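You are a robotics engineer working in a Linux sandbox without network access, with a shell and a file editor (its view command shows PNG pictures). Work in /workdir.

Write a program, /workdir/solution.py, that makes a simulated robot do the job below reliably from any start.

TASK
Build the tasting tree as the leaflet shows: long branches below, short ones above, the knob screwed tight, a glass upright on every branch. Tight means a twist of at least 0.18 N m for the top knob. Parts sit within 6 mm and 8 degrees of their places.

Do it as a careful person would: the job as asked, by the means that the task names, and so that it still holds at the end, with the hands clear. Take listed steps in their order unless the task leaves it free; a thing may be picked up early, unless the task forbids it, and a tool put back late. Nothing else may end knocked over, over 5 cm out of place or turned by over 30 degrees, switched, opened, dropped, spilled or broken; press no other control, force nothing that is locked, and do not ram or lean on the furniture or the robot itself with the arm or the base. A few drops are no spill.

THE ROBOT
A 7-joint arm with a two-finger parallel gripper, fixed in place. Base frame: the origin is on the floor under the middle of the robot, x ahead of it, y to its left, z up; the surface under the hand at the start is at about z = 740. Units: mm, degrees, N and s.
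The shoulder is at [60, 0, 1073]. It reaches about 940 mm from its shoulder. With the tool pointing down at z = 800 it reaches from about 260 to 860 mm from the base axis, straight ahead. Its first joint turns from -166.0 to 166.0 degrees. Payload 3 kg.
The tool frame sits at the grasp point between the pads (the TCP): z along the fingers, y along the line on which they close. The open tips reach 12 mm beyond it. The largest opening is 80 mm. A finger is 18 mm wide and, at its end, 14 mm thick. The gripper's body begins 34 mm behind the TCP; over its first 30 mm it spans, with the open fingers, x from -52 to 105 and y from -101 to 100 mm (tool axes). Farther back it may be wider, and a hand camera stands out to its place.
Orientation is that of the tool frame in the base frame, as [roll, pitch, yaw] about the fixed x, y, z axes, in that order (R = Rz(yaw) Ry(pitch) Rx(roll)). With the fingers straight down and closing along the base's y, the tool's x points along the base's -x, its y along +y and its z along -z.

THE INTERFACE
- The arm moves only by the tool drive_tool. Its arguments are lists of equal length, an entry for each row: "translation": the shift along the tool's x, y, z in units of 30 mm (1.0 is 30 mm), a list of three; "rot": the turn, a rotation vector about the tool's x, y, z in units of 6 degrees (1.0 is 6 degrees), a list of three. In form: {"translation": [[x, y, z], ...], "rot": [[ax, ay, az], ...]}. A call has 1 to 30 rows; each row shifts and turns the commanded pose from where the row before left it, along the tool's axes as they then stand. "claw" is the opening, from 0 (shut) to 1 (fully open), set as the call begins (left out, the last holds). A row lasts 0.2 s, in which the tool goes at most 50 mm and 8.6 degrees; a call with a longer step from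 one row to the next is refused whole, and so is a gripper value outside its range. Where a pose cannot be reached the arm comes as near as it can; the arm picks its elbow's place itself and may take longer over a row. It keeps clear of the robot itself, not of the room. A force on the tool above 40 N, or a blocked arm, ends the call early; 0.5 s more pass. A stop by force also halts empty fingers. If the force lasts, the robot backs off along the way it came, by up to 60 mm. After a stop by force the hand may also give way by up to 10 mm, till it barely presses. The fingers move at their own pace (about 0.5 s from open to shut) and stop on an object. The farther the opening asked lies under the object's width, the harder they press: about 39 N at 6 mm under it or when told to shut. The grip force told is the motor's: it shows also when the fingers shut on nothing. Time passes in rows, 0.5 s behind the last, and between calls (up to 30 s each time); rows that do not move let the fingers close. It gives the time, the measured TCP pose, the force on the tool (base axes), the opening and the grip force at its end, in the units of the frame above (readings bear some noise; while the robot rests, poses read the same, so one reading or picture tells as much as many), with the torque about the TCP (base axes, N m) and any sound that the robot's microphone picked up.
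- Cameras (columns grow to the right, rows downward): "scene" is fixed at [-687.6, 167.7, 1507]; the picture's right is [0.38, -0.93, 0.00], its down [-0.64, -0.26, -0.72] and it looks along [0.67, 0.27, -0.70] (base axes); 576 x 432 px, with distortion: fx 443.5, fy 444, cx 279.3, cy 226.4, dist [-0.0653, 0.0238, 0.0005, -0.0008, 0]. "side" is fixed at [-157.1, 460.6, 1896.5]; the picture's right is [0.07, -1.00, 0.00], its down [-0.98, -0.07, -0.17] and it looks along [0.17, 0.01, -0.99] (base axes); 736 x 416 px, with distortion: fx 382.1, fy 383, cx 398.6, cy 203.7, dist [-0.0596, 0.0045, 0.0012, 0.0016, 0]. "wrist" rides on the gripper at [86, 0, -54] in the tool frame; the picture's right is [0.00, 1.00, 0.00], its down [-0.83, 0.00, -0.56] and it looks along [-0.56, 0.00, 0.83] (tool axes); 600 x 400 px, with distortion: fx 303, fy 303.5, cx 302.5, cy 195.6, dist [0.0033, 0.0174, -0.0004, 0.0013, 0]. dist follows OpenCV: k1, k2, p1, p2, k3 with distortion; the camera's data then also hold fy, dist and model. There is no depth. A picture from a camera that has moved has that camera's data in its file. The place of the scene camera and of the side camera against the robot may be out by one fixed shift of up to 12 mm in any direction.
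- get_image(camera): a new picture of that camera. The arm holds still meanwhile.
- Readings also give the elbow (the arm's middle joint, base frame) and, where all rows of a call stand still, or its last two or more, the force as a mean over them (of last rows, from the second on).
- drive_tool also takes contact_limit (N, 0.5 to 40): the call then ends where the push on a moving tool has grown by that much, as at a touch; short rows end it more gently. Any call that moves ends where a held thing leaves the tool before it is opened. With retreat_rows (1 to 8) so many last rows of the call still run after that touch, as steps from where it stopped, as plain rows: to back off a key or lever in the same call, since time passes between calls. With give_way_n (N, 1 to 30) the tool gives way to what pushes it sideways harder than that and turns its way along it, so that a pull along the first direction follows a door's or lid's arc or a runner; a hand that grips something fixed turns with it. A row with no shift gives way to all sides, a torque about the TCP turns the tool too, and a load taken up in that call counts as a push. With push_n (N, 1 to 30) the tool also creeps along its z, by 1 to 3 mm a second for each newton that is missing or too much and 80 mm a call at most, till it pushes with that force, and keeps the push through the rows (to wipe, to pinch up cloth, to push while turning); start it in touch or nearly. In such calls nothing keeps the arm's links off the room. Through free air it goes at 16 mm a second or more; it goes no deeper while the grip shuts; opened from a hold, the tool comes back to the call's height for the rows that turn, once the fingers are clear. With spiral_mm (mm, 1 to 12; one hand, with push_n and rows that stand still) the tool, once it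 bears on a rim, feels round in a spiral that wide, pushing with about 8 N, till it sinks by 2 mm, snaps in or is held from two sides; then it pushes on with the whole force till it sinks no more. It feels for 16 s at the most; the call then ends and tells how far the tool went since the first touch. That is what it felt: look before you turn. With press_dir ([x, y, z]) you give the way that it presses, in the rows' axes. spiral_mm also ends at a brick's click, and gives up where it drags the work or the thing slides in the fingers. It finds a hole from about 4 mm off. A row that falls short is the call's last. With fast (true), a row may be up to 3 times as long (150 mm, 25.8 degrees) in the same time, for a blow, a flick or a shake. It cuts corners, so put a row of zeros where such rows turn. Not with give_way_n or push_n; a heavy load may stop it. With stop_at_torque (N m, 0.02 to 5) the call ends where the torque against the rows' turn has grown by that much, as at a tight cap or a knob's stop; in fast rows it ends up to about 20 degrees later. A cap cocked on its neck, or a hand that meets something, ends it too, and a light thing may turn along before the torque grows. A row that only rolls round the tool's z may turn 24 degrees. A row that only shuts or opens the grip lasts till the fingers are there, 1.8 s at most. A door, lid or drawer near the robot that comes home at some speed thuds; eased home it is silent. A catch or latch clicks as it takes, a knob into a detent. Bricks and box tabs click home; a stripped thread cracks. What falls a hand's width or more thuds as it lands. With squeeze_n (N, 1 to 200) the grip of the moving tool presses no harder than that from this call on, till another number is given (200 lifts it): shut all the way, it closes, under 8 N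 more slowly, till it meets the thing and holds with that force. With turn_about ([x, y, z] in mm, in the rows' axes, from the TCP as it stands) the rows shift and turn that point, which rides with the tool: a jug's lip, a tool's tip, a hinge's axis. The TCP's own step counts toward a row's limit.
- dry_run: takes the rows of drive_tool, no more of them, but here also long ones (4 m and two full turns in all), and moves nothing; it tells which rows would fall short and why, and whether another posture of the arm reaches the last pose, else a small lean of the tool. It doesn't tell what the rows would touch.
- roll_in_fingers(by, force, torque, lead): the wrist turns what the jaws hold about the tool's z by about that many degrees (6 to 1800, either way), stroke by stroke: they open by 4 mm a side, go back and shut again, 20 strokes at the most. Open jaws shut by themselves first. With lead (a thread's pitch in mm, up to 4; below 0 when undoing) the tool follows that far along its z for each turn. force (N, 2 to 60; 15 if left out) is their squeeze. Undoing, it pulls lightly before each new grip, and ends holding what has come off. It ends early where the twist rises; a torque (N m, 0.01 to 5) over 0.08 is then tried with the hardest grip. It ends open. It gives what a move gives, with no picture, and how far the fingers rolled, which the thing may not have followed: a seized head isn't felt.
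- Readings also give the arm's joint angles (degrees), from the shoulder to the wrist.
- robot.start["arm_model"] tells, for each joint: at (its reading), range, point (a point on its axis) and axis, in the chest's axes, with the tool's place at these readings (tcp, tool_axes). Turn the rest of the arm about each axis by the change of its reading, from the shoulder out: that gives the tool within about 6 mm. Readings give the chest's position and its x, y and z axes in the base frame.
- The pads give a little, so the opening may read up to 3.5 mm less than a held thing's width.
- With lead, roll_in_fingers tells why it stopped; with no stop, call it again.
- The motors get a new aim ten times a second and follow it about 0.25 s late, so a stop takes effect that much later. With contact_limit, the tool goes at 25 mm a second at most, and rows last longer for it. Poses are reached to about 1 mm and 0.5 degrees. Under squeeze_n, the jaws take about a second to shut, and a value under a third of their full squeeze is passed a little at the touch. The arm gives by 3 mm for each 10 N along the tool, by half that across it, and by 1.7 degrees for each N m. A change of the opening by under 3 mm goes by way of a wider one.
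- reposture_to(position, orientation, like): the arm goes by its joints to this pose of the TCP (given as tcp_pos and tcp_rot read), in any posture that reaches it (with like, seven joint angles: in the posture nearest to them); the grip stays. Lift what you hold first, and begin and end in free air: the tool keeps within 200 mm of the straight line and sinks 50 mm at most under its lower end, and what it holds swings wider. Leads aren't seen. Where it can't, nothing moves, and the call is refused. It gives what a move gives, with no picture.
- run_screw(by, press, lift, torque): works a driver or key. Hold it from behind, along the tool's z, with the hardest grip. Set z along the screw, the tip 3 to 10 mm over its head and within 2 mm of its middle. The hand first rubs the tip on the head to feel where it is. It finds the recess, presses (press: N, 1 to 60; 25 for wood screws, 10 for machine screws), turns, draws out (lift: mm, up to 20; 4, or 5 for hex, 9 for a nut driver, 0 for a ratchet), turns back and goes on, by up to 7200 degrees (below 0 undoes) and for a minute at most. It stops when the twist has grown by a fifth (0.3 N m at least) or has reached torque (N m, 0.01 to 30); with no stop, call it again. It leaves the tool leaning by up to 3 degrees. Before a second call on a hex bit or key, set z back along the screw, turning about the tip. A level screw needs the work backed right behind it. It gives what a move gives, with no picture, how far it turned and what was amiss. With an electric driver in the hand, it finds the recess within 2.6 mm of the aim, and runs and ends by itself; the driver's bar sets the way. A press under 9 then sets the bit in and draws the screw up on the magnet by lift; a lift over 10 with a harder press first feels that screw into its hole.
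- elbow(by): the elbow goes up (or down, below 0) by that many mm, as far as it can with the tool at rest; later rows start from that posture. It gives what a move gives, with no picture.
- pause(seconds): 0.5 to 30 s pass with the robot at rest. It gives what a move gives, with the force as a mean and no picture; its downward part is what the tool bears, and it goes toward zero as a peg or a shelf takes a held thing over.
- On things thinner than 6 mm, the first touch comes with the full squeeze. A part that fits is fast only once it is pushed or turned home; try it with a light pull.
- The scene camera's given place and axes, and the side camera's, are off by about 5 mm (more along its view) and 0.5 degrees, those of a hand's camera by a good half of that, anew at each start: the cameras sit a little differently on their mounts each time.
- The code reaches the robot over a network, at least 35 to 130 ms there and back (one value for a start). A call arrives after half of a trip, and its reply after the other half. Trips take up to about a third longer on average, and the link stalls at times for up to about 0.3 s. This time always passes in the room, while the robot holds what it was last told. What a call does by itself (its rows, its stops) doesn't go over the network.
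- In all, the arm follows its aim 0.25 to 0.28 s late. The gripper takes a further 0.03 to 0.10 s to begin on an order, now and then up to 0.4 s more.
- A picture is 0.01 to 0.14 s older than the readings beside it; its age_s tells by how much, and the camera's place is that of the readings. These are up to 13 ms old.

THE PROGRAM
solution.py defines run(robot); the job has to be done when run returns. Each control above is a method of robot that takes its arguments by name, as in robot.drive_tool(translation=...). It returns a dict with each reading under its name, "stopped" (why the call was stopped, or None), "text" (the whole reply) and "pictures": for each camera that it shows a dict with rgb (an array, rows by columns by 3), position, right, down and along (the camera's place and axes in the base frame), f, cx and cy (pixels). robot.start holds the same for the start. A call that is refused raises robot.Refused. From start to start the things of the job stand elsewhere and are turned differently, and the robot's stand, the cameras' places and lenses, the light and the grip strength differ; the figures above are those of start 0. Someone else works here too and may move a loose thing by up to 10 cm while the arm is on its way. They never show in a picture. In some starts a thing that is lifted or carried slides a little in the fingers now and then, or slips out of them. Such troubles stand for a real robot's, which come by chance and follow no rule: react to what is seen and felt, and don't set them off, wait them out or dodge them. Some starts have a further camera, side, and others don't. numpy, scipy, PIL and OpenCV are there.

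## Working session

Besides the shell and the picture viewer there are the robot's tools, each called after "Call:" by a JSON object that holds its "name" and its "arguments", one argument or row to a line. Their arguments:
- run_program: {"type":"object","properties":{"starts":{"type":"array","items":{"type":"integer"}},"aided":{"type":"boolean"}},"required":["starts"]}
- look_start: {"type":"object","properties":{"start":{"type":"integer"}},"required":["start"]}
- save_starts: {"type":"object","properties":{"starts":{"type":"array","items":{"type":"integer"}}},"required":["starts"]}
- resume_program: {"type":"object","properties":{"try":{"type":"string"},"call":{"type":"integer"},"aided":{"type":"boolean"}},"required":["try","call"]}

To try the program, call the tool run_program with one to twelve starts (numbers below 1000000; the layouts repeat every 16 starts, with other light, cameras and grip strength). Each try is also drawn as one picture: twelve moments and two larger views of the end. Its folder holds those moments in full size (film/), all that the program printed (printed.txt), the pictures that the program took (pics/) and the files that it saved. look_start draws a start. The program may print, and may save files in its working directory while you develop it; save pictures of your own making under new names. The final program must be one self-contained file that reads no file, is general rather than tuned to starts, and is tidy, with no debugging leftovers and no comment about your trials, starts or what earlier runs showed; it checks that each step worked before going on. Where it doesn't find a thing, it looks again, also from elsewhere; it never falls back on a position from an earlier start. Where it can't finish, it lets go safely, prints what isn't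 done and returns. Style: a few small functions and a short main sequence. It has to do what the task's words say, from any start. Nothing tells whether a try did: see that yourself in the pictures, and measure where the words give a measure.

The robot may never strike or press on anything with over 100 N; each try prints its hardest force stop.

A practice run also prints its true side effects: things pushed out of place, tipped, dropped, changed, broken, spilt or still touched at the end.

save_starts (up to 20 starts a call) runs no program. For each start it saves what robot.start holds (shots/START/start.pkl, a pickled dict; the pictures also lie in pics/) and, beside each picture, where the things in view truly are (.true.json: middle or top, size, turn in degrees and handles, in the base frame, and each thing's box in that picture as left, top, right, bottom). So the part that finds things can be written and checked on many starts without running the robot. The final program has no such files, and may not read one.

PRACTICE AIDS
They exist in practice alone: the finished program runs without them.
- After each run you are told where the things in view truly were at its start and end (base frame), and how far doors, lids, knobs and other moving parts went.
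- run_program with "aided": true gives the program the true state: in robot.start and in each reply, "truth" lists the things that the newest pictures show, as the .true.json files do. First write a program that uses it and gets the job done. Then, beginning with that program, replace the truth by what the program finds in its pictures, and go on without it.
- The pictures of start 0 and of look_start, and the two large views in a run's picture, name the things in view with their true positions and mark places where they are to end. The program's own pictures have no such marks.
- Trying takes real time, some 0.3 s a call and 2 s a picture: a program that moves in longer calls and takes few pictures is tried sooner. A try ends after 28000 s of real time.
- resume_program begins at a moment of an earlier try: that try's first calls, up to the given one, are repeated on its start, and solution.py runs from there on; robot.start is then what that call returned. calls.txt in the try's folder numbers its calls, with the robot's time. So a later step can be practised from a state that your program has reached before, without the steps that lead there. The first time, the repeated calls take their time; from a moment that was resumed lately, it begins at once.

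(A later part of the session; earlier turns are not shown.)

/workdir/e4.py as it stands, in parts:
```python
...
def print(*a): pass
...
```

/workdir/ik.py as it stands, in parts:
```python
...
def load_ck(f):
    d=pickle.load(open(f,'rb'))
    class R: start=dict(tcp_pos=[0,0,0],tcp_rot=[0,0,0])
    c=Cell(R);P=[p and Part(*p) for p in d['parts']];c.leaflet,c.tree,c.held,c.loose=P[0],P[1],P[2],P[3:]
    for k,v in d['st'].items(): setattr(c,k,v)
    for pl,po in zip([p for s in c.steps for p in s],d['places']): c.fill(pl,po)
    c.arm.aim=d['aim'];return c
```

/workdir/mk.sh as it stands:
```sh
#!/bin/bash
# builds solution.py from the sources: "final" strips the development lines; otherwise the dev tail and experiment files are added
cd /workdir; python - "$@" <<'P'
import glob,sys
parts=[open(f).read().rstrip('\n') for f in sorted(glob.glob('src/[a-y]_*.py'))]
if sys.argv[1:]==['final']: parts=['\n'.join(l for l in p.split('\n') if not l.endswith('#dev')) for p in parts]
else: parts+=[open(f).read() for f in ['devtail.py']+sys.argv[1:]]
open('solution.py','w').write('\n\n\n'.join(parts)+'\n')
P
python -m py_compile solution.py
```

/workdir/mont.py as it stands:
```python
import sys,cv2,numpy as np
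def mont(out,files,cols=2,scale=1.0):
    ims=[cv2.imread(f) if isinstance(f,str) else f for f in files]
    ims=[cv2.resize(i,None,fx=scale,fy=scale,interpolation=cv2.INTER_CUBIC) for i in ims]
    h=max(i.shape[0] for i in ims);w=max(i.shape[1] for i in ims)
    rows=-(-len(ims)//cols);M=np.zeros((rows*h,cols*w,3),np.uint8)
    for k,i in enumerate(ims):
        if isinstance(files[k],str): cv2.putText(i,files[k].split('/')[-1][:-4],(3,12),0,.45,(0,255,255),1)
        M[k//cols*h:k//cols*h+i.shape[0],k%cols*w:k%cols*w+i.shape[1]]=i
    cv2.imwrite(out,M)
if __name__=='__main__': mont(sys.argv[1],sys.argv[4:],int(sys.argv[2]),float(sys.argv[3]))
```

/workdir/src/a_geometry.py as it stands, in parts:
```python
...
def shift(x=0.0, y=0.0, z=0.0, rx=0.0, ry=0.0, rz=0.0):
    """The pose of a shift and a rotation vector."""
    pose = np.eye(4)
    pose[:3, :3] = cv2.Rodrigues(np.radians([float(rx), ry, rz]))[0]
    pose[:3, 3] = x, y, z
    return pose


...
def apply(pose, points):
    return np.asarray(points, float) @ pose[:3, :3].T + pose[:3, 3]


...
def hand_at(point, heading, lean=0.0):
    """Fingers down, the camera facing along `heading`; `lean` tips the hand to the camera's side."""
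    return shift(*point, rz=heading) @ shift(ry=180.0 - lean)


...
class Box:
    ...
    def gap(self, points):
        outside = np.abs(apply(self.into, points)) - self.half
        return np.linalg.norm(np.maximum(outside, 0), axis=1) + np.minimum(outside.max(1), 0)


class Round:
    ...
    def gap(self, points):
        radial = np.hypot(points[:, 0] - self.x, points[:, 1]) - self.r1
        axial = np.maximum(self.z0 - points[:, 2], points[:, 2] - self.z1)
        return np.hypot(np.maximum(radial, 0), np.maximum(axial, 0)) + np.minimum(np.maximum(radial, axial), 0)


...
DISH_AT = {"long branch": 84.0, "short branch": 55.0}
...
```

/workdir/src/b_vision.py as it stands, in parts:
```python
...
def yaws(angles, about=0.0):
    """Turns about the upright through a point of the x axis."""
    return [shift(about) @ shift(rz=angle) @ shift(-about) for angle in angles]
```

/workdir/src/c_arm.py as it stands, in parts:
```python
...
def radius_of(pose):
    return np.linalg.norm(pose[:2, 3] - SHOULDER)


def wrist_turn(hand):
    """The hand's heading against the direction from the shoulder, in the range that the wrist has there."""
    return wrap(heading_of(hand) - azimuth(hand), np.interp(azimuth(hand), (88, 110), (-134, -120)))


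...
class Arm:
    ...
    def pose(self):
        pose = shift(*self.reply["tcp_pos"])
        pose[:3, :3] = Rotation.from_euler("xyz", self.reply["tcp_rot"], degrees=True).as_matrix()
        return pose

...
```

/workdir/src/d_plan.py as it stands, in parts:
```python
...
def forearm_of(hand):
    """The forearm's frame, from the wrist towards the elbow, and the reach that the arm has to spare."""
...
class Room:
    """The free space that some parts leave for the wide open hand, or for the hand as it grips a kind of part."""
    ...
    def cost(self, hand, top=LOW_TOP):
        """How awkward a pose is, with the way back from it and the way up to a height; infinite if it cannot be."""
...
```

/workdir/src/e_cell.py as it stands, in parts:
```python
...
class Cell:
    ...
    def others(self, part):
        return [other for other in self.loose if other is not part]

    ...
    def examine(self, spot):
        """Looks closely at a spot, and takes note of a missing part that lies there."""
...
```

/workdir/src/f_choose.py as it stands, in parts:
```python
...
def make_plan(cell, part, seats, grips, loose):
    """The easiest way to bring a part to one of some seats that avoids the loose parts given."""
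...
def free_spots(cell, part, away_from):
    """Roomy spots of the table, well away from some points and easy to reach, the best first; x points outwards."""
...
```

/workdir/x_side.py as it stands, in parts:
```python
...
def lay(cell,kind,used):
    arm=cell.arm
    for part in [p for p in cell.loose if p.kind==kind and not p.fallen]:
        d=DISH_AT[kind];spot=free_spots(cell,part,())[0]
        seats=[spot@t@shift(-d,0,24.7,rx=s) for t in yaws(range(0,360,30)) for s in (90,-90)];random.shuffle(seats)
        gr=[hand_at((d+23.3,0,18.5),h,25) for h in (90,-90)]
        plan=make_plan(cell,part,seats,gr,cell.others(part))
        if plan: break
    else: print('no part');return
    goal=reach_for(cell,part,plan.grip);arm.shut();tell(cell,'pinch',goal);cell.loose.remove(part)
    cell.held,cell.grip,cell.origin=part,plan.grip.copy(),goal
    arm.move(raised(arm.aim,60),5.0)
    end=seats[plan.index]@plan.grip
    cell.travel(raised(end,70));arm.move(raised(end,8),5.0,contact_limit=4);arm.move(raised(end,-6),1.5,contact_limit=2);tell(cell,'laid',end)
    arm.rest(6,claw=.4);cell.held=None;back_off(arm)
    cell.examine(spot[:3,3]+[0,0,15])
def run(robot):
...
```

Call:
{"name": "run_program", "arguments": {
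  "starts": [3,6,12,15]
}}

```text
start 3: the program ran to its end; ended at 31 s after 16 calls; force stops 0; side effects: none; picture: runs/039_start3/film.png
truly, at the start (base frame, mm): tree foot middle [139.0, 613.0, 827.0], turned 161.0 degrees; trunk sleeve middle [217.0, 762.0, 775.0], turned 44.0 degrees; upper hub middle [-12.0, 512.0, 752.0], turned -7.0 degrees; long branch middle [-330.0, 419.0, 755.0], turned 174.0 degrees; tasting glass middle [282.0, 568.0, 774.0], turned 83.0 degrees; long branch middle [-259.0, 529.0, 755.0], turned 177.0 degrees; tasting glass middle [287.0, 482.0, 774.0], turned 1.0 degrees; long branch middle [-228.0, 600.0, 755.0], turned 176.0 degrees; tasting glass middle [382.0, 404.0, 774.0], turned 80.0 degrees; long branch middle [-198.0, 725.0, 755.0], turned -150.0 degrees; tasting glass middle [504.0, 492.0, 774.0], turned 169.0 degrees; short branch middle [-42.0, 420.0, 755.0], turned -6.0 degrees; tasting glass middle [359.0, 768.0, 774.0], turned 179.0 degrees; short branch middle [-86.0, 615.0, 755.0], turned 180.0 degrees; tasting glass middle [375.0, 551.0, 774.0], turned 13.0 degrees; short branch middle [154.0, 430.0, 755.0], turned 17.0 degrees
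truly, at the end (base frame, mm): tree foot middle [139.0, 613.0, 827.0], turned 161.0 degrees; trunk sleeve middle [217.0, 762.0, 775.0], turned 44.0 degrees; upper hub middle [-12.0, 512.0, 752.0], turned -7.0 degrees; long branch middle [-330.0, 419.0, 755.0], turned 174.0 degrees; tasting glass middle [282.0, 568.0, 774.0], turned 83.0 degrees; long branch middle [-259.0, 529.0, 755.0], turned 177.0 degrees; tasting glass middle [287.0, 482.0, 774.0], turned 1.0 degrees; long branch middle [-228.0, 600.0, 755.0], turned 176.0 degrees; tasting glass middle [382.0, 404.0, 774.0], turned 80.0 degrees; long branch middle [-198.0, 725.0, 755.0], turned -150.0 degrees; tasting glass middle [504.0, 492.0, 774.0], turned 169.0 degrees; short branch middle [-42.0, 420.0, 755.0], turned -6.0 degrees; tasting glass middle [359.0, 768.0, 774.0], turned 179.0 degrees; short branch middle [-86.0, 615.0, 755.0], turned 180.0 degrees; tasting glass middle [375.0, 551.0, 774.0], turned 13.0 degrees; short branch middle [154.0, 430.0, 755.0], turned 17.0 degrees
  calibrate foot #0 [ 0.88 -1.02  0.56  0.    0.   -0.62] 0.71/1567
  refit long branch #1 [ 0.43 -0.    0.14 -0.    0.1   4.26] 0.00/873
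  refit long branch #2 [ 3.3   2.31  1.17  0.03 -1.44  3.27] -0.01/841
  refit long branch #3 [ 0.32 -0.12  0.08 -0.03 -0.53 -4.61] -0.02/863
  refit long branch #4 [ 3.88  1.65 -0.17 -0.01  0.51 -3.72] -0.02/780
LAY short branch
no part
STATE [] {} real 60
CK p0_16 call 16 t 30.8 real 60
STATE [] {} real 60
LAY long branch
no part
STATE [] {} real 61
CK p0_16 call 16 t 30.8 real 61
STATE [] {} real 61
LAY short branch
no part
STATE [] {} real 61
CK p0_16 call 16 t 30.8 real 61
STATE [] {} real 61
LAY long branch
no part
STATE [] {} real 62
CK p0_16 call 16 t 30.8 real 62
STATE [] {} real 62

start 6: the program ran to its end; ended at 30 s after 16 calls; force stops 0; side effects: none; picture: runs/039_start6/film.png
truly, at the start (base frame, mm): tree foot middle [100.0, 503.0, 827.0], turned 0.0 degrees; trunk sleeve middle [112.0, 363.0, 775.0], turned -108.0 degrees; upper hub middle [362.0, 301.0, 752.0], turned -134.0 degrees; long branch middle [-239.0, 340.0, 755.0], turned -163.0 degrees; tasting glass middle [443.0, 667.0, 774.0], turned -119.0 degrees; long branch middle [-196.0, 429.0, 755.0], turned 172.0 degrees; tasting glass middle [194.0, 639.0, 774.0], turned -18.0 degrees; long branch middle [-277.0, 512.0, 755.0], turned -174.0 degrees; tasting glass middle [247.0, 490.0, 774.0], turned -146.0 degrees; long branch middle [-248.0, 602.0, 755.0], turned -180.0 degrees; tasting glass middle [499.0, 506.0, 774.0], turned -50.0 degrees; short branch middle [-41.0, 335.0, 755.0], turned -103.0 degrees; tasting glass middle [578.0, 354.0, 774.0], turned 17.0 degrees; short branch middle [-140.0, 536.0, 755.0], turned 77.0 degrees; tasting glass middle [376.0, 522.0, 774.0], turned 1.0 degrees; short branch middle [-228.0, 717.0, 755.0], turned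 -176.0 degrees
truly, at the end (base frame, mm): tree foot middle [100.0, 503.0, 827.0], turned 0.0 degrees; trunk sleeve middle [112.0, 363.0, 775.0], turned -108.0 degrees; upper hub middle [362.0, 301.0, 752.0], turned -134.0 degrees; long branch middle [-239.0, 340.0, 755.0], turned -163.0 degrees; tasting glass middle [443.0, 667.0, 774.0], turned -119.0 degrees; long branch middle [-196.0, 429.0, 755.0], turned 172.0 degrees; tasting glass middle [194.0, 639.0, 774.0], turned -18.0 degrees; long branch middle [-277.0, 512.0, 755.0], turned -174.0 degrees; tasting glass middle [247.0, 490.0, 774.0], turned -146.0 degrees; long branch middle [-248.0, 602.0, 755.0], turned -180.0 degrees; tasting glass middle [499.0, 506.0, 774.0], turned -50.0 degrees; short branch middle [-41.0, 335.0, 755.0], turned -103.0 degrees; tasting glass middle [578.0, 354.0, 774.0], turned 17.0 degrees; short branch middle [-140.0, 536.0, 755.0], turned 77.0 degrees; tasting glass middle [376.0, 522.0, 774.0], turned 1.0 degrees; short branch middle [-228.0, 717.0, 755.0], turned -176.0 degrees
  calibrate foot #0 [-0.95  5.47  0.11  0.    0.    0.23] 0.72/1565
  refit long branch #1 [-1.22 -1.14  0.16  0.03 -0.53  0.86] -0.00/867
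  refit long branch #2 [ 4.31 -2.58  0.61  0.   -0.52  3.06] 0.04/782
  refit long branch #3 [-1.1   0.59  0.49  0.02  0.5   3.98] -0.01/868
  refit long branch #4 [-0.91 -2.03 -0.07 -0.01  0.26  3.76] 0.01/853
LAY short branch
no part
STATE [] {} real 64
CK p0_16 call 16 t 29.6 real 64
STATE [] {} real 64
LAY long branch
no part
STATE [] {} real 64
CK p0_16 call 16 t 29.6 real 64
STATE [] {} real 64
LAY short branch
no part
STATE [] {} real 65
CK p0_16 call 16 t 29.6 real 65
STATE [] {} real 65
LAY long branch
no part
STATE [] {} real 65
CK p0_16 call 16 t 29.6 real 65
STATE [] {} real 65

start 12: the program ran to its end; ended at 32 s after 16 calls; force stops 0; side effects: none; picture: runs/039_start12/film.png
truly, at the start (base frame, mm): tree foot middle [50.0, 553.0, 827.0], turned 0.0 degrees; trunk sleeve middle [-164.0, 316.0, 775.0], turned -145.0 degrees; upper hub middle [93.0, 684.0, 752.0], turned 73.0 degrees; long branch middle [-341.0, 413.0, 755.0], turned -82.0 degrees; tasting glass middle [46.0, 350.0, 774.0], turned -38.0 degrees; long branch middle [-333.0, 687.0, 755.0], turned -175.0 degrees; tasting glass middle [500.0, 446.0, 774.0], turned 172.0 degrees; long branch middle [-30.0, 434.0, 755.0], turned 179.0 degrees; tasting glass middle [285.0, 370.0, 774.0], turned -163.0 degrees; long branch middle [-317.0, 568.0, 755.0], turned -166.0 degrees; tasting glass middle [487.0, 355.0, 774.0], turned 136.0 degrees; short branch middle [-89.0, 653.0, 755.0], turned -81.0 degrees; tasting glass middle [362.0, 618.0, 774.0], turned 118.0 degrees; short branch middle [-244.0, 472.0, 755.0], turned -171.0 degrees; tasting glass middle [347.0, 531.0, 774.0], turned -137.0 degrees; short branch middle [-112.0, 543.0, 755.0], turned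 -171.0 degrees
truly, at the end (base frame, mm): tree foot middle [50.0, 553.0, 827.0], turned 0.0 degrees; trunk sleeve middle [-164.0, 316.0, 775.0], turned -145.0 degrees; upper hub middle [93.0, 684.0, 752.0], turned 73.0 degrees; long branch middle [-341.0, 413.0, 755.0], turned -82.0 degrees; tasting glass middle [46.0, 350.0, 774.0], turned -38.0 degrees; long branch middle [-333.0, 687.0, 755.0], turned -175.0 degrees; tasting glass middle [500.0, 446.0, 774.0], turned 172.0 degrees; long branch middle [-30.0, 434.0, 755.0], turned 179.0 degrees; tasting glass middle [285.0, 370.0, 774.0], turned -163.0 degrees; long branch middle [-317.0, 568.0, 755.0], turned -166.0 degrees; tasting glass middle [487.0, 355.0, 774.0], turned 136.0 degrees; short branch middle [-89.0, 653.0, 755.0], turned -81.0 degrees; tasting glass middle [362.0, 618.0, 774.0], turned 118.0 degrees; short branch middle [-244.0, 472.0, 755.0], turned -171.0 degrees; tasting glass middle [347.0, 531.0, 774.0], turned -137.0 degrees; short branch middle [-112.0, 543.0, 755.0], turned -171.0 degrees
  calibrate foot #0 [ 0.21  0.65  0.6   0.    0.   -0.11] 0.69/1552
  refit long branch #1 [-0.68  0.03  0.08  0.01  0.17  0.44] -0.01/865
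  refit long branch #2 [ 0.95  3.    0.06 -0.01  0.1   3.46] -0.00/778
  refit long branch #3 [-0.51  0.43  0.36  0.06 -0.01  4.17] -0.01/872
  refit long branch #4 [-2.77 -1.25 -0.83  0.01  0.93 -0.04] -0.01/802
LAY short branch
no part
STATE [] {} real 60
CK p0_16 call 16 t 31.7 real 60
STATE [] {} real 60
LAY long branch
no part
STATE [] {} real 60
CK p0_16 call 16 t 31.7 real 60
STATE [] {} real 60
LAY short branch
no part
STATE [] {} real 61
CK p0_16 call 16 t 31.7 real 61
STATE [] {} real 61
LAY long branch
no part
STATE [] {} real 61
CK p0_16 call 16 t 31.7 real 61
STATE [] {} real 61

start 15: the program ran to its end; ended at 49 s after 20 calls; force stops 0; side effects: none; picture: runs/039_start15/film.png
truly, at the start (base frame, mm): tree foot middle [267.0, 609.0, 827.0], turned 161.0 degrees; trunk sleeve middle [112.0, 523.0, 775.0], turned -6.0 degrees; upper hub middle [230.0, 459.0, 752.0], turned 99.0 degrees; long branch middle [-33.0, 540.0, 755.0], turned -163.0 degrees; tasting glass middle [416.0, 535.0, 774.0], turned 48.0 degrees; long branch middle [-236.0, 495.0, 755.0], turned 47.0 degrees; tasting glass middle [616.0, 553.0, 774.0], turned 32.0 degrees; long branch middle [-216.0, 607.0, 755.0], turned 178.0 degrees; tasting glass middle [463.0, 654.0, 774.0], turned -33.0 degrees; long branch middle [-276.0, 690.0, 755.0], turned -4.0 degrees; tasting glass middle [85.0, 738.0, 774.0], turned -172.0 degrees; short branch middle [122.0, 453.0, 755.0], turned -161.0 degrees; tasting glass middle [610.0, 666.0, 774.0], turned 55.0 degrees; short branch middle [-53.0, 441.0, 755.0], turned -36.0 degrees; tasting glass middle [513.0, 546.0, 774.0], turned -20.0 degrees; short branch middle [-41.0, 771.0, 755.0], turned 64.0 degrees
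truly, at the end (base frame, mm): tree foot middle [267.0, 609.0, 827.0], turned 161.0 degrees; trunk sleeve middle [112.0, 523.0, 775.0], turned -6.0 degrees; upper hub middle [230.0, 459.0, 752.0], turned 99.0 degrees; long branch middle [-33.0, 540.0, 755.0], turned -163.0 degrees; tasting glass middle [416.0, 535.0, 774.0], turned 48.0 degrees; long branch middle [-236.0, 495.0, 755.0], turned 47.0 degrees; tasting glass middle [616.0, 553.0, 774.0], turned 32.0 degrees; long branch middle [-216.0, 607.0, 755.0], turned 178.0 degrees; tasting glass middle [463.0, 654.0, 774.0], turned -33.0 degrees; long branch middle [-276.0, 690.0, 755.0], turned -4.0 degrees; tasting glass middle [85.0, 738.0, 774.0], turned -172.0 degrees; short branch middle [122.0, 453.0, 755.0], turned -161.0 degrees; tasting glass middle [610.0, 666.0, 774.0], turned 55.0 degrees; short branch middle [-53.0, 441.0, 755.0], turned -36.0 degrees; tasting glass middle [513.0, 546.0, 774.0], turned -20.0 degrees; short branch middle [-41.0, 771.0, 755.0], turned 64.0 degrees
  calibrate foot #0 [-4.93 -1.23  0.12  0.    0.   -0.08] 0.72/1556
  refit long branch #1 [-0.31 -0.41 -0.23  0.    0.22 -4.24] -0.02/869
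  refit long branch #2 [-1.89 -3.13 -0.33 -0.05  0.16 -5.04] -0.01/818
  refit long branch #3 [-1.05  0.48  0.18  0.01 -0.12 -0.18] -0.01/863
  refit long branch #4 [ 1.58 -2.91  0.49 -0.   -0.17  4.96] -0.03/807
LAY short branch
no part
STATE [] {} real 77
CK p0_20 call 20 t 49.0 real 77
STATE [] {} real 77
LAY long branch
no part
STATE [] {} real 78
CK p0_20 call 20 t 49.0 real 78
STATE [] {} real 78
LAY short branch
no part
STATE [] {} real 78
CK p0_20 call 20 t 49.0 real 78
STATE [] {} real 78
LAY long branch
no part
STATE [] {} real 79
CK p0_20 call 20 t 49.0 real 79
STATE [] {} real 79
```

```bash
cd /workdir; cat > t14.py <<'P'
exec(open('lib.py').read());exec(open('ik.py').read())
c=load_ck('runs/039_start3/p0_16.ck')
c.unwind=lambda *a:None
c.can_pass=lambda g:True
for part in [p for p in c.loose if p.kind in DISH_AT][:3]:
    kind=part.kind;d=DISH_AT[kind];spot=free_spots(c,part,())[0]
    seats=[spot@t@shift(-d,0,24.7,rx=s) for t in yaws(range(0,360,30)) for s in (90,-90)]
    room=Room([c.leaflet,c.tree]+c.others(part),kind)
    for h in (90,-90):
        g=hand_at((d+23.3,0,18.5),h,25)
        print(kind,room.cost(part.pose@g),[(round((s@g)[2,2],2),round((s@g)[2,3]-740),round(room.cost(s@g),0)) for s in seats[:8]])
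P
python t14.py
```

```text
long branch inf [(np.float64(0.42), 25, inf), (np.float64(-0.42), 25, inf), (np.float64(0.42), 25, inf), (np.float64(-0.42), 25, inf), (np.float64(0.42), 25, inf), (np.float64(-0.42), 25, inf), (np.float64(0.42), 25, inf), (np.float64(-0.42), 25, inf)]
long branch inf [(np.float64(-0.42), 25, inf), (np.float64(0.42), 25, inf), (np.float64(-0.42), 25, inf), (np.float64(0.42), 25, inf), (np.float64(-0.42), 25, inf), (np.float64(0.42), 25, inf), (np.float64(-0.42), 25, inf), (np.float64(0.42), 25, inf)]
long branch 9.862918475577876 [(np.float64(0.42), 25, inf), (np.float64(-0.42), 25, inf), (np.float64(0.42), 25, inf), (np.float64(-0.42), 25, inf), (np.float64(0.42), 25, inf), (np.float64(-0.42), 25, inf), (np.float64(0.42), 25, inf), (np.float64(-0.42), 25, inf)]
long branch 7.695237487876668 [(np.float64(-0.42), 25, inf), (np.float64(0.42), 25, inf), (np.float64(-0.42), 25, inf), (np.float64(0.42), 25, inf), (np.float64(-0.42), 25, inf), (np.float64(0.42), 25, inf), (np.float64(-0.42), 25, inf), (np.float64(0.42), 25, inf)]
short branch 3.9226221679700446 [(np.float64(0.42), 25, inf), (np.float64(-0.42), 25, inf), (np.float64(0.42), 25, inf), (np.float64(-0.42), 25, inf), (np.float64(0.42), 25, inf), (np.float64(-0.42), 25, inf), (np.float64(0.42), 25, inf), (np.float64(-0.42), 25, inf)]
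short branch 13.144956172004084 [(np.float64(-0.42), 25, inf), (np.float64(0.42), 25, inf), (np.float64(-0.42), 25, inf), (np.float64(0.42), 25, inf), (np.float64(-0.42), 25, inf), (np.float64(0.42), 25, inf), (np.float64(-0.42), 25, inf), (np.float64(0.42), 25, inf)]
```

```bash
cd /workdir; sed -i 's/shift(-d,0,24.7,rx=s)/shift(-d,0,36,rx=s)/; s/hand_at((d+23.3,0,18.5),h,25)/hand_at((d+23.3,0,18.5),h,28)/; s/arm.move(raised(end,-6),1.5,contact_limit=2)/arm.move(raised(end,-4),1.5,contact_limit=2)/' x_side.py; sed -i 's/24.7,rx=s/36,rx=s/; s/h,25)/h,28)/' t14.py; python t14.py | sed 's/np.float64//g'; ./mk.sh x_side.py
```

```text
long branch inf [((0.47), 37, inf), ((-0.47), 37, inf), ((0.47), 37, inf), ((-0.47), 37, inf), ((0.47), 37, inf), ((-0.47), 37, inf), ((0.47), 37, inf), ((-0.47), 37, inf)]
long branch inf [((-0.47), 37, inf), ((0.47), 37, inf), ((-0.47), 37, inf), ((0.47), 37, inf), ((-0.47), 37, inf), ((0.47), 37, inf), ((-0.47), 37, inf), ((0.47), 37, inf)]
long branch inf [((0.47), 37, inf), ((-0.47), 37, inf), ((0.47), 37, inf), ((-0.47), 37, inf), ((0.47), 37, inf), ((-0.47), 37, inf), ((0.47), 37, inf), ((-0.47), 37, inf)]
long branch 24.968384982365695 [((-0.47), 37, inf), ((0.47), 37, inf), ((-0.47), 37, inf), ((0.47), 37, inf), ((-0.47), 37, inf), ((0.47), 37, inf), ((-0.47), 37, inf), ((0.47), 37, inf)]
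short branch 9.004053606853946 [((0.47), 37, inf), ((-0.47), 37, inf), ((0.47), 37, inf), ((-0.47), 37, inf), ((0.47), 37, inf), ((-0.47), 37, inf), ((0.47), 37, inf), ((-0.47), 37, inf)]
short branch 15.371626226621556 [((-0.47), 37, inf), ((0.47), 37, inf), ((-0.47), 37, inf), ((0.47), 37, inf), ((-0.47), 37, inf), ((0.47), 37, inf), ((-0.47), 37, inf), ((0.47), 37, inf)]
```

```bash
cd /workdir; cat >> t14.py <<'P'
print(spot)
for s in seats:
    h=s@g
    if h[2,2]<0: print(h[:3,2],h[:3,0],round(wrist_turn(h)),round(apply(h,room.corners)[:,2].min()-740,1),round(room.gap(h),1),round(forearm_of(h)[1]),round(-forearm_of(h)[0][:3,2]@h[:3,2],2),room.cost(h))
P
python t14.py | tail -16
```

```text
[[  0.8   -0.6    0.   640.  ]
 [  0.6    0.8    0.   440.  ]
 [  0.     0.     1.   740.56]
 [  0.     0.     0.     1.  ]]
[-0.53  0.7  -0.47] [-0.28  0.37  0.88] -89 6.7 6.7 4 0.52 inf
[-0.81  0.34 -0.47] [-0.43  0.18  0.88] -60 6.7 6.7 -92 0.58 inf
[-0.88 -0.11 -0.47] [-0.47 -0.06  0.88] -31 6.7 6.7 -159 0.59 inf
[-0.7  -0.53 -0.47] [-0.37 -0.28  0.88] -2 6.7 6.7 -180 0.58 inf
[-0.34 -0.81 -0.47] [-0.18 -0.43  0.88] 28 6.7 6.7 -142 0.59 inf
[ 0.11 -0.88 -0.47] [ 0.06 -0.47  0.88] 58 6.7 0.0 -59 0.58 inf
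[ 0.53 -0.7  -0.47] [ 0.28 -0.37  0.88] 88 6.7 0.0 47 0.53 inf
[ 0.81 -0.34 -0.47] [ 0.43 -0.18  0.88] 120 6.7 0.0 142 0.08 inf
[ 0.88  0.11 -0.47] [0.47 0.06 0.88] 151 6.7 0.0 186 -0.42 inf
[ 0.7   0.53 -0.47] [0.37 0.28 0.88] 182 6.7 6.7 164 -0.6 inf
[ 0.34  0.81 -0.47] [0.18 0.43 0.88] 212 6.7 6.7 162 -0.34 inf
[-0.11  0.88 -0.47] [-0.06  0.47  0.88] -118 6.7 6.7 100 0.16 30.11612834124821
```

```bash
cd /workdir; python - <<'P'
s=open('x_side.py').read()
s=s.replace("spot=free_spots(cell,part,())[0]","spots=free_spots(cell,part,())")
s=s.replace("seats=[spot@t@shift(-d,0,36,rx=s) for t in yaws(range(0,360,30)) for s in (90,-90)]","seats=[spot@t@shift(-d,0,36,rx=s) for spot in spots for t in yaws(range(0,360,15)) for s in (90,-90)]")
s=s.replace("cell.examine(spot[:3,3]+[0,0,15])","cell.examine(apply(seats[plan.index],[d-15,0,8])*[1,1,0]+[0,0,755])")
open('x_side.py','w').write(s)
P
cat > t14.py <<'P'
exec(open('lib.py').read());exec(open('ik.py').read())
import time
for st in (3,6,12):
  c=load_ck('runs/039_start%d/p0_16.ck'%st)
  c.unwind=lambda *a:None
  c.can_pass=lambda g:True
  for part in [p for p in c.loose if p.kind in DISH_AT][:4]:
    t0=time.time();kind=part.kind;d=DISH_AT[kind];spots=free_spots(c,part,())
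    seats=[spot@t@shift(-d,0,36,rx=s) for spot in spots for t in yaws(range(0,360,15)) for s in (90,-90)]
    plan=make_plan(c,part,seats,[hand_at((d+23.3,0,18.5),h,28) for h in (90,-90)],c.others(part))
    print(kind,[round(radius_of(s)) for s in spots],plan and plan.index,time.time()-t0)
P
python t14.py; ./mk.sh x_side.py
```

```text
long branch [728, 740, 531, 492, 723, 721, 722] None 0.5816833972930908
long branch [728, 531, 492, 654, 698, 721, 681, 736] 68 1.4450297355651855
short branch [728, 550, 492, 684, 721, 602, 681, 736] 125 2.269601821899414
short branch [728, 531, 492, 721, 722, 733] 100 1.3666772842407227
short branch [552, 738, 690, 376, 680, 581, 732, 623] 152 1.3002214431762695
short branch [728, 552, 728, 738, 671, 680, 581, 732] None 0.6627857685089111
short branch [552, 684, 738, 680, 581, 732, 623, 738] None 0.7852373123168945
long branch [671, 552, 684, 703, 738, 680, 581, 732] None 0.678478479385376
long branch [728, 733, 528, 672, 736, 736, 672, 600] None 0.5805158615112305
long branch [728, 653, 528, 672, 736, 736, 672, 600] None 0.6272604465484619
long branch [728, 528, 672, 736, 736, 672, 600, 738] None 0.573634147644043
short branch [728, 528, 672, 736, 736, 672, 600, 738] 96 1.297189712524414
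```

Call:
{"name": "run_program", "arguments": {
  "starts": [3,6,12,15]
}}

```text
start 3: the program ran to its end; ended at 543 s after 142 calls; force stops 0; side effects: none; picture: runs/040_start3/film.png
truly, at the start (base frame, mm): tree foot middle [139.0, 613.0, 827.0], turned 161.0 degrees; trunk sleeve middle [217.0, 762.0, 775.0], turned 44.0 degrees; upper hub middle [-12.0, 512.0, 752.0], turned -7.0 degrees; long branch middle [-330.0, 419.0, 755.0], turned 174.0 degrees; tasting glass middle [282.0, 568.0, 774.0], turned 83.0 degrees; long branch middle [-259.0, 529.0, 755.0], turned 177.0 degrees; tasting glass middle [287.0, 482.0, 774.0], turned 1.0 degrees; long branch middle [-228.0, 600.0, 755.0], turned 176.0 degrees; tasting glass middle [382.0, 404.0, 774.0], turned 80.0 degrees; long branch middle [-198.0, 725.0, 755.0], turned -150.0 degrees; tasting glass middle [504.0, 492.0, 774.0], turned 169.0 degrees; short branch middle [-42.0, 420.0, 755.0], turned -6.0 degrees; tasting glass middle [359.0, 768.0, 774.0], turned 179.0 degrees; short branch middle [-86.0, 615.0, 755.0], turned 180.0 degrees; tasting glass middle [375.0, 551.0, 774.0], turned 13.0 degrees; short branch middle [154.0, 430.0, 755.0], turned 17.0 degrees
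truly, at the end (base frame, mm): tree foot middle [139.0, 613.0, 827.0], turned 161.0 degrees; trunk sleeve middle [217.0, 762.0, 775.0], turned 44.0 degrees; upper hub middle [-12.0, 512.0, 752.0], turned -7.0 degrees; long branch middle [-330.0, 419.0, 755.0], turned 174.0 degrees; tasting glass middle [282.0, 568.0, 774.0], turned 83.0 degrees; long branch middle [-259.0, 529.0, 755.0], turned 177.0 degrees; tasting glass middle [287.0, 482.0, 774.0], turned 1.0 degrees; long branch middle [544.0, 425.0, 755.0], turned 58.0 degrees; tasting glass middle [382.0, 404.0, 774.0], turned 80.0 degrees; long branch middle [-198.0, 725.0, 755.0], turned -150.0 degrees; tasting glass middle [-121.0, 521.0, 774.0], turned -141.0 degrees; short branch middle [-42.0, 420.0, 755.0], turned -6.0 degrees; tasting glass middle [359.0, 768.0, 774.0], turned 179.0 degrees; short branch middle [-242.0, 600.0, 755.0], turned 85.0 degrees; tasting glass middle [375.0, 551.0, 774.0], turned 13.0 degrees; short branch middle [154.0, 430.0, 755.0], turned 17.0 degrees
] 0.67/248
  kinds short branch dict_values([np.float64(64.73656563776431), np.float64(90.5471937997257)])
pinch t 55.7 F [-0.14  0.14  0.65] w 2.6 g 41.0 [-0.65  0.23  0.15  0.14  0.1   0.07]  
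laid t 71.9 F [-0.1 -1.4 -0.6] w 2.5 g 41.5 [ 0.15 -0.08 -4.85  0.45  0.1   0.08]  
  fallen short branch #6 [ 37.57 -31.63  -9.52  51.81 109.77 124.05] 0.63/904
STATE [('short branch', 89)] {} real 189
CK p0_38 call 38 t 105.6 real 189
Tipping a short branch onto its base.
tipped t 147.9 F [0.2 0.1 0.9] w 0.0 g 31.8 [ 0.39  0.01  0.15 -0.11 -0.1   0.03]  
  fallen short branch #7 [ 36.4  -11.44 -18.19   0.     0.   174.78] 0.67/908
STATE [] {} real 281
LAY long branch
  refit long branch #8 [ 0.47 -0.52  0.    0.    0.   -0.17] 0.71/276
  kinds long branch dict_values([np.float64(111.79863282734061), np.float64(77.5474128721851)])
pinch t 215.8 F [0.09 0.06 0.23] w 2.7 g 41.5 [ 0.08  0.94  0.15  0.2  -0.1   0.  ]  
laid t 236.0 F [ 1.   0.  -0.9] w 2.7 g 41.3 [ 0.16  0.37 -3.85  0.36  0.1  -0.03]  
  fallen long branch #9 [-57.13 -41.36 -10.33  90.2   22.03  45.1 ] 0.63/967
STATE [('long branch', 90)] {} real 405
CK p0_74 call 74 t 270.4 real 405
Moving a glass to a free spot.
  refit glass #10 [-0.5   0.59  0.    0.    0.    0.  ] 0.77/128
shut t 313.4 F [-0.06  0.08  0.01] w 50.5 g 19.1 [ 0.17  0.29  0.65 -0.2  -0.2   0.1 ]  
set down t 329.6 F [-0.1 -0.2  0.1] w 50.1 g 19.3 [-0.89  0.59 -0.2  -0.    0.2  -0.01] row 8: the force on the tool changed by 
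  refit glass #11 [ 0.6  -0.51  0.    0.    0.   -0.  ] 0.79/129
Tipping a long branch onto its base.
tipped t 352.5 F [-0.6  0.6 -0.4] w 0.3 g 18.1 [-0.68  0.25  0.55  0.1   0.1  -0.3 ]  
  fallen long branch #12 [-39.28 -42.56 -19.06   0.     0.    57.99] 0.77/992
STATE [] {} real 538
LAY short branch
  refit short branch #13 [ 0.51 -0.02  0.    0.    0.    0.24] 0.68/249
  kinds short branch dict_values([np.float64(67.01829217497217), np.float64(94.83408595721674)])
pinch t 423.5 F [-0.1   0.13  0.4 ] w 2.5 g 41.2 [-0.67 -0.23 -0.15  0.05  0.2  -0.28]  
laid t 439.8 F [ 0.  -0.5 -1.3] w 2.4 g 41.0 [-0.37 -0.32 -4.65  0.    0.1  -0.  ]  
  fallen short branch #14 [ 25.88 -37.61  -9.12 -36.68 -90.43  69.95] 0.64/820
STATE [('short branch', 90)] {} real 663
CK p0_128 call 128 t 469.8 real 663
Tipping a short branch onto its base.
tipped t 517.2 F [ 0.4 -0.3 -0.4] w 0.1 g 32.4 [-1.27  0.11 -0.35  0.1   0.1   0.12]  
  fallen short branch #15 [  0.52 -37.58 -19.85   0.     0.    84.85] 0.75/855
STATE [] {} real 755

start 6: the program ran to its end; ended at 626 s after 160 calls; force stops 0; side effects: none; picture: runs/040_start6/film.png
truly, at the start (base frame, mm): tree foot middle [100.0, 503.0, 827.0], turned 0.0 degrees; trunk sleeve middle [112.0, 363.0, 775.0], turned -108.0 degrees; upper hub middle [362.0, 301.0, 752.0], turned -134.0 degrees; long branch middle [-239.0, 340.0, 755.0], turned -163.0 degrees; tasting glass middle [443.0, 667.0, 774.0], turned -119.0 degrees; long branch middle [-196.0, 429.0, 755.0], turned 172.0 degrees; tasting glass middle [194.0, 639.0, 774.0], turned -18.0 degrees; long branch middle [-277.0, 512.0, 755.0], turned -174.0 degrees; tasting glass middle [247.0, 490.0, 774.0], turned -146.0 degrees; long branch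 middle [-248.0, 602.0, 755.0], turned -180.0 degrees; tasting glass middle [499.0, 506.0, 774.0], turned -50.0 degrees; short branch middle [-41.0, 335.0, 755.0], turned -103.0 degrees; tasting glass middle [578.0, 354.0, 774.0], turned 17.0 degrees; short branch middle [-140.0, 536.0, 755.0], turned 77.0 degrees; tasting glass middle [376.0, 522.0, 774.0], turned 1.0 degrees; short branch middle [-228.0, 717.0, 755.0], turned -176.0 degrees
truly, at the end (base frame, mm): tree foot middle [100.0, 503.0, 827.0], turned 0.0 degrees; trunk sleeve middle [112.0, 363.0, 775.0], turned -108.0 degrees; upper hub middle [362.0, 301.0, 752.0], turned -134.0 degrees; long branch middle [-239.0, 340.0, 755.0], turned -163.0 degrees; tasting glass middle [443.0, 667.0, 774.0], turned -119.0 degrees; long branch middle [-197.0, 429.0, 755.0], turned 172.0 degrees; tasting glass middle [194.0, 639.0, 774.0], turned -18.0 degrees; long branch middle [-129.0, 374.0, 755.0], turned -95.0 degrees; tasting glass middle [247.0, 490.0, 774.0], turned -146.0 degrees; long branch middle [-137.0, 541.0, 755.0], turned -75.0 degrees; tasting glass middle [499.0, 506.0, 774.0], turned -50.0 degrees; short branch middle [-151.0, 689.0, 755.0], turned -20.0 degrees; tasting glass middle [578.0, 354.0, 774.0], turned 17.0 degrees; short branch middle [670.0, 445.0, 755.0], turned -173.0 degrees; tasting glass middle [376.0, 522.0, 774.0], turned 1.0 degrees; short branch middle [-228.0, 717.0, 755.0], turned -176.0 degrees
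eal 199
LAY long branch
  refit long branch #7 [-1.01  0.02  0.    0.    0.    0.17] 0.72/276
  kinds long branch dict_values([np.float64(116.65949779941214), np.float64(84.44414142163083)])
pinch t 149.4 F [-0.45 -0.14  0.96] w 2.9 g 41.8 [-0.85  0.23  0.8   0.21  0.    0.21]  
laid t 170.3 F [-0.3  0.3 -0.7] w 2.9 g 42.3 [ 0.14  1.11 -3.2  -0.08  0.1   0.09]  
  fallen long branch #8 [-36.84  65.57 -10.17 -86.12  43.41 -62.62] 0.64/1022
STATE [('long branch', 90)] {} real 348
CK p0_65 call 65 t 205.8 real 348
Tipping a long branch onto its base.
tipped t 254.0 F [ 0.6 -0.5  0.7] w 0.0 g 32.4 [-0.09 -0.27  0.9   0.11  0.1   0.02]  
  fell short 171 171 [-4.3, 14.0, 120.5, 158.5, 17.0, 28.4, -100.7]
  unwind [ -14.   15.  131.  158.   18.   31. -101.] 261.4 [  96.   -5.    3.  122.    0.   64. -171.] 265.8
  fallen long branch #9 [ -7.47  57.59 -18.81  -0.    -0.   -95.18] 0.72/1020
STATE [] {} real 451
LAY short branch
  refit short branch #10 [ 0.46  0.09  0.    0.    0.   -0.03] 0.67/249
  kinds short branch dict_values([np.float64(65.2068725255941), np.float64(91.09155360579864)])
pinch t 331.6 F [-0.65  0.23  1.72] w 2.3 g 42.5 [-1.09  0.14  0.9   0.11  0.1   0.01]  
laid t 351.5 F [-0.2 -0.4  0.2] w 2.2 g 41.9 [-1.12 -0.08 -4.1  -0.12  0.   -0.1 ]  
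  fallen short branch #11 [  29.11   29.55  -10.55  -53.82  109.99 -121.78] 0.59/886
STATE [('short branch', 90)] {} real 585
CK p0_106 call 106 t 385.6 real 585
Tipping a short branch onto its base.
tipped t 425.0 F [-0.6 -0.2  0. ] w 0.0 g 32.8 [ 0.17  0.2   0.4   0.    0.1  -0.05]  
  fallen short branch #12 [  35.09   13.07  -18.31   -0.     -0.   -173.49] 0.76/852
STATE [] {} real 678
LAY long branch
  unwind [ 98. -12. -61. 122. -12.  64. -36.] 489.1 [ 34.  -6.   1. 122.  -0.  63. -45.] 491.8
  refit long branch #13 [-1.17 -0.22  0.    0.    0.   -0.58] 0.71/276
  kinds long branch dict_values([np.float64(112.85105177972606), np.float64(76.27444419795465)])
pinch t 505.9 F [-0.29 -0.17  0.03] w 2.7 g 41.9 [-0.44 -0.2   1.   -0.05 -0.1   0.1 ]  
laid t 522.6 F [ 0.  -0.2 -0.3] w 2.7 g 42.6 [-0.57  1.25 -3.6  -0.06  0.   -0.02]  
  fallen long branch #14 [ 14.31  73.73 -10.29  57.4  -77.07 -61.47] 0.66/956
STATE [('long branch', 90)] {} real 799
CK p0_146 call 146 t 553.0 real 799
Tipping a long branch onto its base.
tipped t 599.7 F [ 0.  -0.2 -0.3] w 0.1 g 32.5 [ 0.   -0.11 -0.   -0.1   0.1  -0.24]  
  fallen long branch #15 [  0.91  59.49 -18.51   0.     0.   -74.76] 0.79/1022
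STATE [] {} real 879

start 12: the program ran to its end; ended at 375 s after 100 calls; force stops 0; side effects: none; picture: runs/040_start12/film.png
truly, at the start (base frame, mm): tree foot middle [50.0, 553.0, 827.0], turned 0.0 degrees; trunk sleeve middle [-164.0, 316.0, 775.0], turned -145.0 degrees; upper hub middle [93.0, 684.0, 752.0], turned 73.0 degrees; long branch middle [-341.0, 413.0, 755.0], turned -82.0 degrees; tasting glass middle [46.0, 350.0, 774.0], turned -38.0 degrees; long branch middle [-333.0, 687.0, 755.0], turned -175.0 degrees; tasting glass middle [500.0, 446.0, 774.0], turned 172.0 degrees; long branch middle [-30.0, 434.0, 755.0], turned 179.0 degrees; tasting glass middle [285.0, 370.0, 774.0], turned -163.0 degrees; long branch middle [-317.0, 568.0, 755.0], turned -166.0 degrees; tasting glass middle [487.0, 355.0, 774.0], turned 136.0 degrees; short branch middle [-89.0, 653.0, 755.0], turned -81.0 degrees; tasting glass middle [362.0, 618.0, 774.0], turned 118.0 degrees; short branch middle [-244.0, 472.0, 755.0], turned -171.0 degrees; tasting glass middle [347.0, 531.0, 774.0], turned -137.0 degrees; short branch middle [-112.0, 543.0, 755.0], turned -171.0 degrees
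truly, at the end (base frame, mm): tree foot middle [50.0, 553.0, 827.0], turned 0.0 degrees; trunk sleeve middle [-164.0, 316.0, 775.0], turned -145.0 degrees; upper hub middle [93.0, 684.0, 752.0], turned 73.0 degrees; long branch middle [-341.0, 413.0, 755.0], turned -82.0 degrees; tasting glass middle [46.0, 350.0, 774.0], turned -38.0 degrees; long branch middle [-333.0, 687.0, 755.0], turned -175.0 degrees; tasting glass middle [500.0, 446.0, 774.0], turned 172.0 degrees; long branch middle [630.0, 528.0, 755.0], turned -171.0 degrees; tasting glass middle [285.0, 370.0, 774.0], turned -163.0 degrees; long branch middle [-317.0, 568.0, 755.0], turned -166.0 degrees; tasting glass middle [487.0, 355.0, 774.0], turned 136.0 degrees; short branch middle [-89.0, 653.0, 755.0], turned -81.0 degrees; tasting glass middle [362.0, 618.0, 774.0], turned 118.0 degrees; short branch middle [-244.0, 472.0, 755.0], turned -171.0 degrees; tasting glass middle [347.0, 531.0, 774.0], turned -137.0 degrees; short branch middle [564.0, 399.0, 755.0], turned 75.0 degrees
  calibrate foot #0 [ 0.14  0.7   0.53  0.    0.   -0.66] 0.69/1552
  refit long branch #1 [-0.5  -0.39 -0.05  0.01  0.14  3.35] -0.01/886
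  refit long branch #2 [ 3.12  3.54 -0.22 -0.06  0.8   3.37] -0.00/777
  refit long branch #3 [-1.77  0.61  0.02  0.04  0.02  4.01] -0.01/865
  refit long branch #4 [-1.44 -1.35 -1.07  0.02  1.27  0.09] -0.01/796
LAY short branch
  refit short branch #5 [-1.43 -1.73  0.    0.    0.    0.93] 0.65/249
  kinds short branch dict_values([np.float64(62.375999391412726), np.float64(87.58125436626766)])
Setback the hand met something on its way to the short branch
  unwind [ 43. -10.  55. 122.   9.  64. -52.] 64.3 [ 96.  -6.   4. 122.   1.  63. -46.] 66.6
LAY long branch
no part
STATE [] {} real 106
CK p0_26 call 26 t 66.6 real 106
STATE [] {} real 106
LAY short branch
  refit short branch #6 [-2.12 -1.33  0.    0.    0.    0.18] 0.65/249
  kinds short branch dict_values([np.float64(60.86628238575641), np.float64(86.41774568166132)])
pinch t 80.3 F [-0.06  0.52  2.07] w 2.8 g 36.9 [ 0.63  0.51  0.07  0.26 -0.1   0.11]  
laid t 98.7 F [ 0.6  0.  -0.9] w 2.5 g 37.0 [-0.53  0.8  -4.73  0.09  0.1   0.06]  
  fallen short branch #7 [-42.45 -18.79 -10.28  91.37  22.54  53.84] 0.61/871
STATE [('short branch', 90)] {} real 211
CK p0_48 call 48 t 133.5 real 211
Tipping a short branch onto its base.
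tipped t 171.4 F [-0.4  0.   0.1] w 0.1 g 28.7 [ 1.51 -0.42  0.07 -0.2   0.1   0.02]  
  fallen short branch #8 [-17.15 -34.25 -17.99   0.     0.    75.17] 0.71/854
STATE [] {} real 297
LAY long branch
  refit long branch #9 [-0.36 -1.28  0.    0.    0.   -0.08] 0.66/276
  kinds long branch dict_values([np.float64(100.19313797431154), np.float64(69.07546190714767)])
pinch t 245.9 F [-0.09  0.06  0.26] w 2.5 g 36.8 [ 0.57 -0.28  0.67  0.17 -0.1   0.12]  
laid t 269.7 F [-0.2 -0.2 -1. ] w 2.5 g 37.2 [-0.42  0.23 -2.83  0.17  0.   -0.14]  
  fallen long branch #10 [  62.41   40.53  -10.71  -40.98  113.84 -121.05] 0.60/982
STATE [('long branch', 90)] {} real 433
CK p0_86 call 86 t 304.9 real 433
Tipping a long branch onto its base.
tipped t 345.1 F [ 0.3  0.2 -0.9] w 0.1 g 28.3 [-0.99 -0.23  0.87 -0.3  -0.1  -0.06]  
  fallen long branch #11 [  55.15   18.44  -17.6    -0.     -0.   -170.36] 0.74/957
STATE [] {} real 518

start 15: the program ran to its end; ended at 486 s after 121 calls; force stops 0; side effects: none; picture: runs/040_start15/film.png
truly, at the start (base frame, mm): tree foot middle [267.0, 609.0, 827.0], turned 161.0 degrees; trunk sleeve middle [112.0, 523.0, 775.0], turned -6.0 degrees; upper hub middle [230.0, 459.0, 752.0], turned 99.0 degrees; long branch middle [-33.0, 540.0, 755.0], turned -163.0 degrees; tasting glass middle [416.0, 535.0, 774.0], turned 48.0 degrees; long branch middle [-236.0, 495.0, 755.0], turned 47.0 degrees; tasting glass middle [616.0, 553.0, 774.0], turned 32.0 degrees; long branch middle [-216.0, 607.0, 755.0], turned 178.0 degrees; tasting glass middle [463.0, 654.0, 774.0], turned -33.0 degrees; long branch middle [-276.0, 690.0, 755.0], turned -4.0 degrees; tasting glass middle [85.0, 738.0, 774.0], turned -172.0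 degrees; short branch middle [122.0, 453.0, 755.0], turned -161.0 degrees; tasting glass middle [610.0, 666.0, 774.0], turned 55.0 degrees; short branch middle [-53.0, 441.0, 755.0], turned -36.0 degrees; tasting glass middle [513.0, 546.0, 774.0], turned -20.0 degrees; short branch middle [-41.0, 771.0, 755.0], turned 64.0 degrees
truly, at the end (base frame, mm): tree foot middle [267.0, 609.0, 827.0], turned 161.0 degrees; trunk sleeve middle [112.0, 523.0, 775.0], turned -6.0 degrees; upper hub middle [230.0, 459.0, 752.0], turned 99.0 degrees; long branch middle [6.0, 441.0, 755.0], turned 32.0 degrees; tasting glass middle [416.0, 535.0, 774.0], turned 48.0 degrees; long branch middle [-236.0, 495.0, 755.0], turned 47.0 degrees; tasting glass middle [616.0, 553.0, 774.0], turned 32.0 degrees; long branch middle [-216.0, 607.0, 755.0], turned 178.0 degrees; tasting glass middle [463.0, 654.0, 774.0], turned -33.0 degrees; long branch middle [-276.0, 690.0, 755.0], turned -4.0 degrees; tasting glass middle [85.0, 738.0, 774.0], turned -172.0 degrees; short branch middle [122.0, 453.0, 755.0], turned -161.0 degrees; tasting glass middle [610.0, 666.0, 774.0], turned 55.0 degrees; short branch middle [-7.0, 574.0, 755.0], turned 67.0 degrees; tasting glass middle [513.0, 546.0, 774.0], turned -20.0 degrees; short branch middle [-41.0, 771.0, 755.0], turned 64.0 degrees
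#2 [ 4.25 -1.59  0.14 -0.    0.18 -3.05] 0.01/796
  refit long branch #3 [-1.34  0.57  0.26  0.01 -0.23  0.2 ] -0.01/861
  refit long branch #4 [ 0.56 -3.26  0.5  -0.01 -0.87 -0.41] -0.03/792
LAY short branch
  refit short branch #5 [-0.67 -0.44  0.    0.    0.    0.13] 0.62/249
  kinds short branch dict_values([np.float64(52.98853822429271), np.float64(78.70016119933109)])
pinch t 58.1 F [ 0.21 -0.13  0.41] w 2.7 g 43.1 [-0.21  0.43  0.3   0.03 -0.1   0.24]  
laid t 74.5 F [0.6 0.3 0.1] w 2.7 g 42.9 [-0.38  0.05 -4.1  -0.42  0.2   0.01]  
  fallen short branch #6 [  4.33  49.54 -14.7    0.     0.   -77.08] 0.77/898
STATE [] {} real 181
CK p0_37 call 37 t 104.6 real 181
STATE [] {} real 181
LAY long branch
  refit long branch #7 [-0.81 -0.39  0.    0.    0.    0.73] 0.71/276
  kinds long branch dict_values([np.float64(114.18050815364809), np.float64(81.09756218270776)])
pinch t 151.5 F [0.41 0.1  1.17] w 2.8 g 43.3 [0.63 0.31 0.8  0.29 0.1  0.17]  
laid t 169.6 F [ 0.3  0.2 -0.4] w 2.5 g 42.7 [-0.73 -0.74 -3.8  -0.1  -0.2  -0.16]  
  fallen long branch #8 [-41.02 -60.85  -9.54 -78.08 -46.02  27.24] 0.65/985
STATE [('long branch', 90)] {} real 314
CK p0_60 call 60 t 200.2 real 314
Tipping a long branch onto its base.
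tipped t 242.0 F [-0.8  0.2  0.1] w 0.0 g 32.8 [-0.2   0.79  0.    0.2   0.2  -0.05]  
  fallen long branch #9 [-42.41 -39.98 -18.62   0.     0.    32.21] 0.79/964
STATE [] {} real 403
LAY short branch
  unwind [ 31. -12.  61. 122.  12.  64. -54.] 302.6 [ 90.  -6.   5. 122.   1.  63. -45.] 305.1
  refit short branch #10 [ 0.05  0.67  0.    0.    0.   -0.19] 0.68/249
  kinds short branch dict_values([np.float64(67.02222914746741), np.float64(94.90799749486567)])
pinch t 320.0 F [-0.03 -0.04  2.98] w 2.8 g 43.0 [ 0.53  0.08  0.4  -0.08  0.2  -0.15]  
laid t 338.8 F [-0.5 -0.2 -0.8] w 2.7 g 43.4 [-0.18  0.25 -4.4   0.06  0.   -0.19]  
  fallen short branch #11 [ 11.52 -44.87 -10.43 -50.36 -80.28  57.44] 0.66/796
STATE [('short branch', 89)] {} real 533
CK p0_99 call 99 t 368.3 real 533
Tipping a short branch onto its base.
tipped t 414.4 F [ 0.7 -0.4  0.4] w 0.0 g 33.4 [-0.82  0.09 -0.5  -0.   -0.1  -0.37]  
  fallen short branch #12 [ -8.51 -36.77 -18.24   0.     0.    67.19] 0.76/851
STATE [] {} real 628
LAY long branch
  refit long branch #13 [-0.95  0.07  0.    0.    0.   -0.63] 0.70/276
  kinds long branch dict_values([np.float64(111.36721501686215), np.float64(76.24508447565765)])
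Setback the hand met something on its way to the long branch
```

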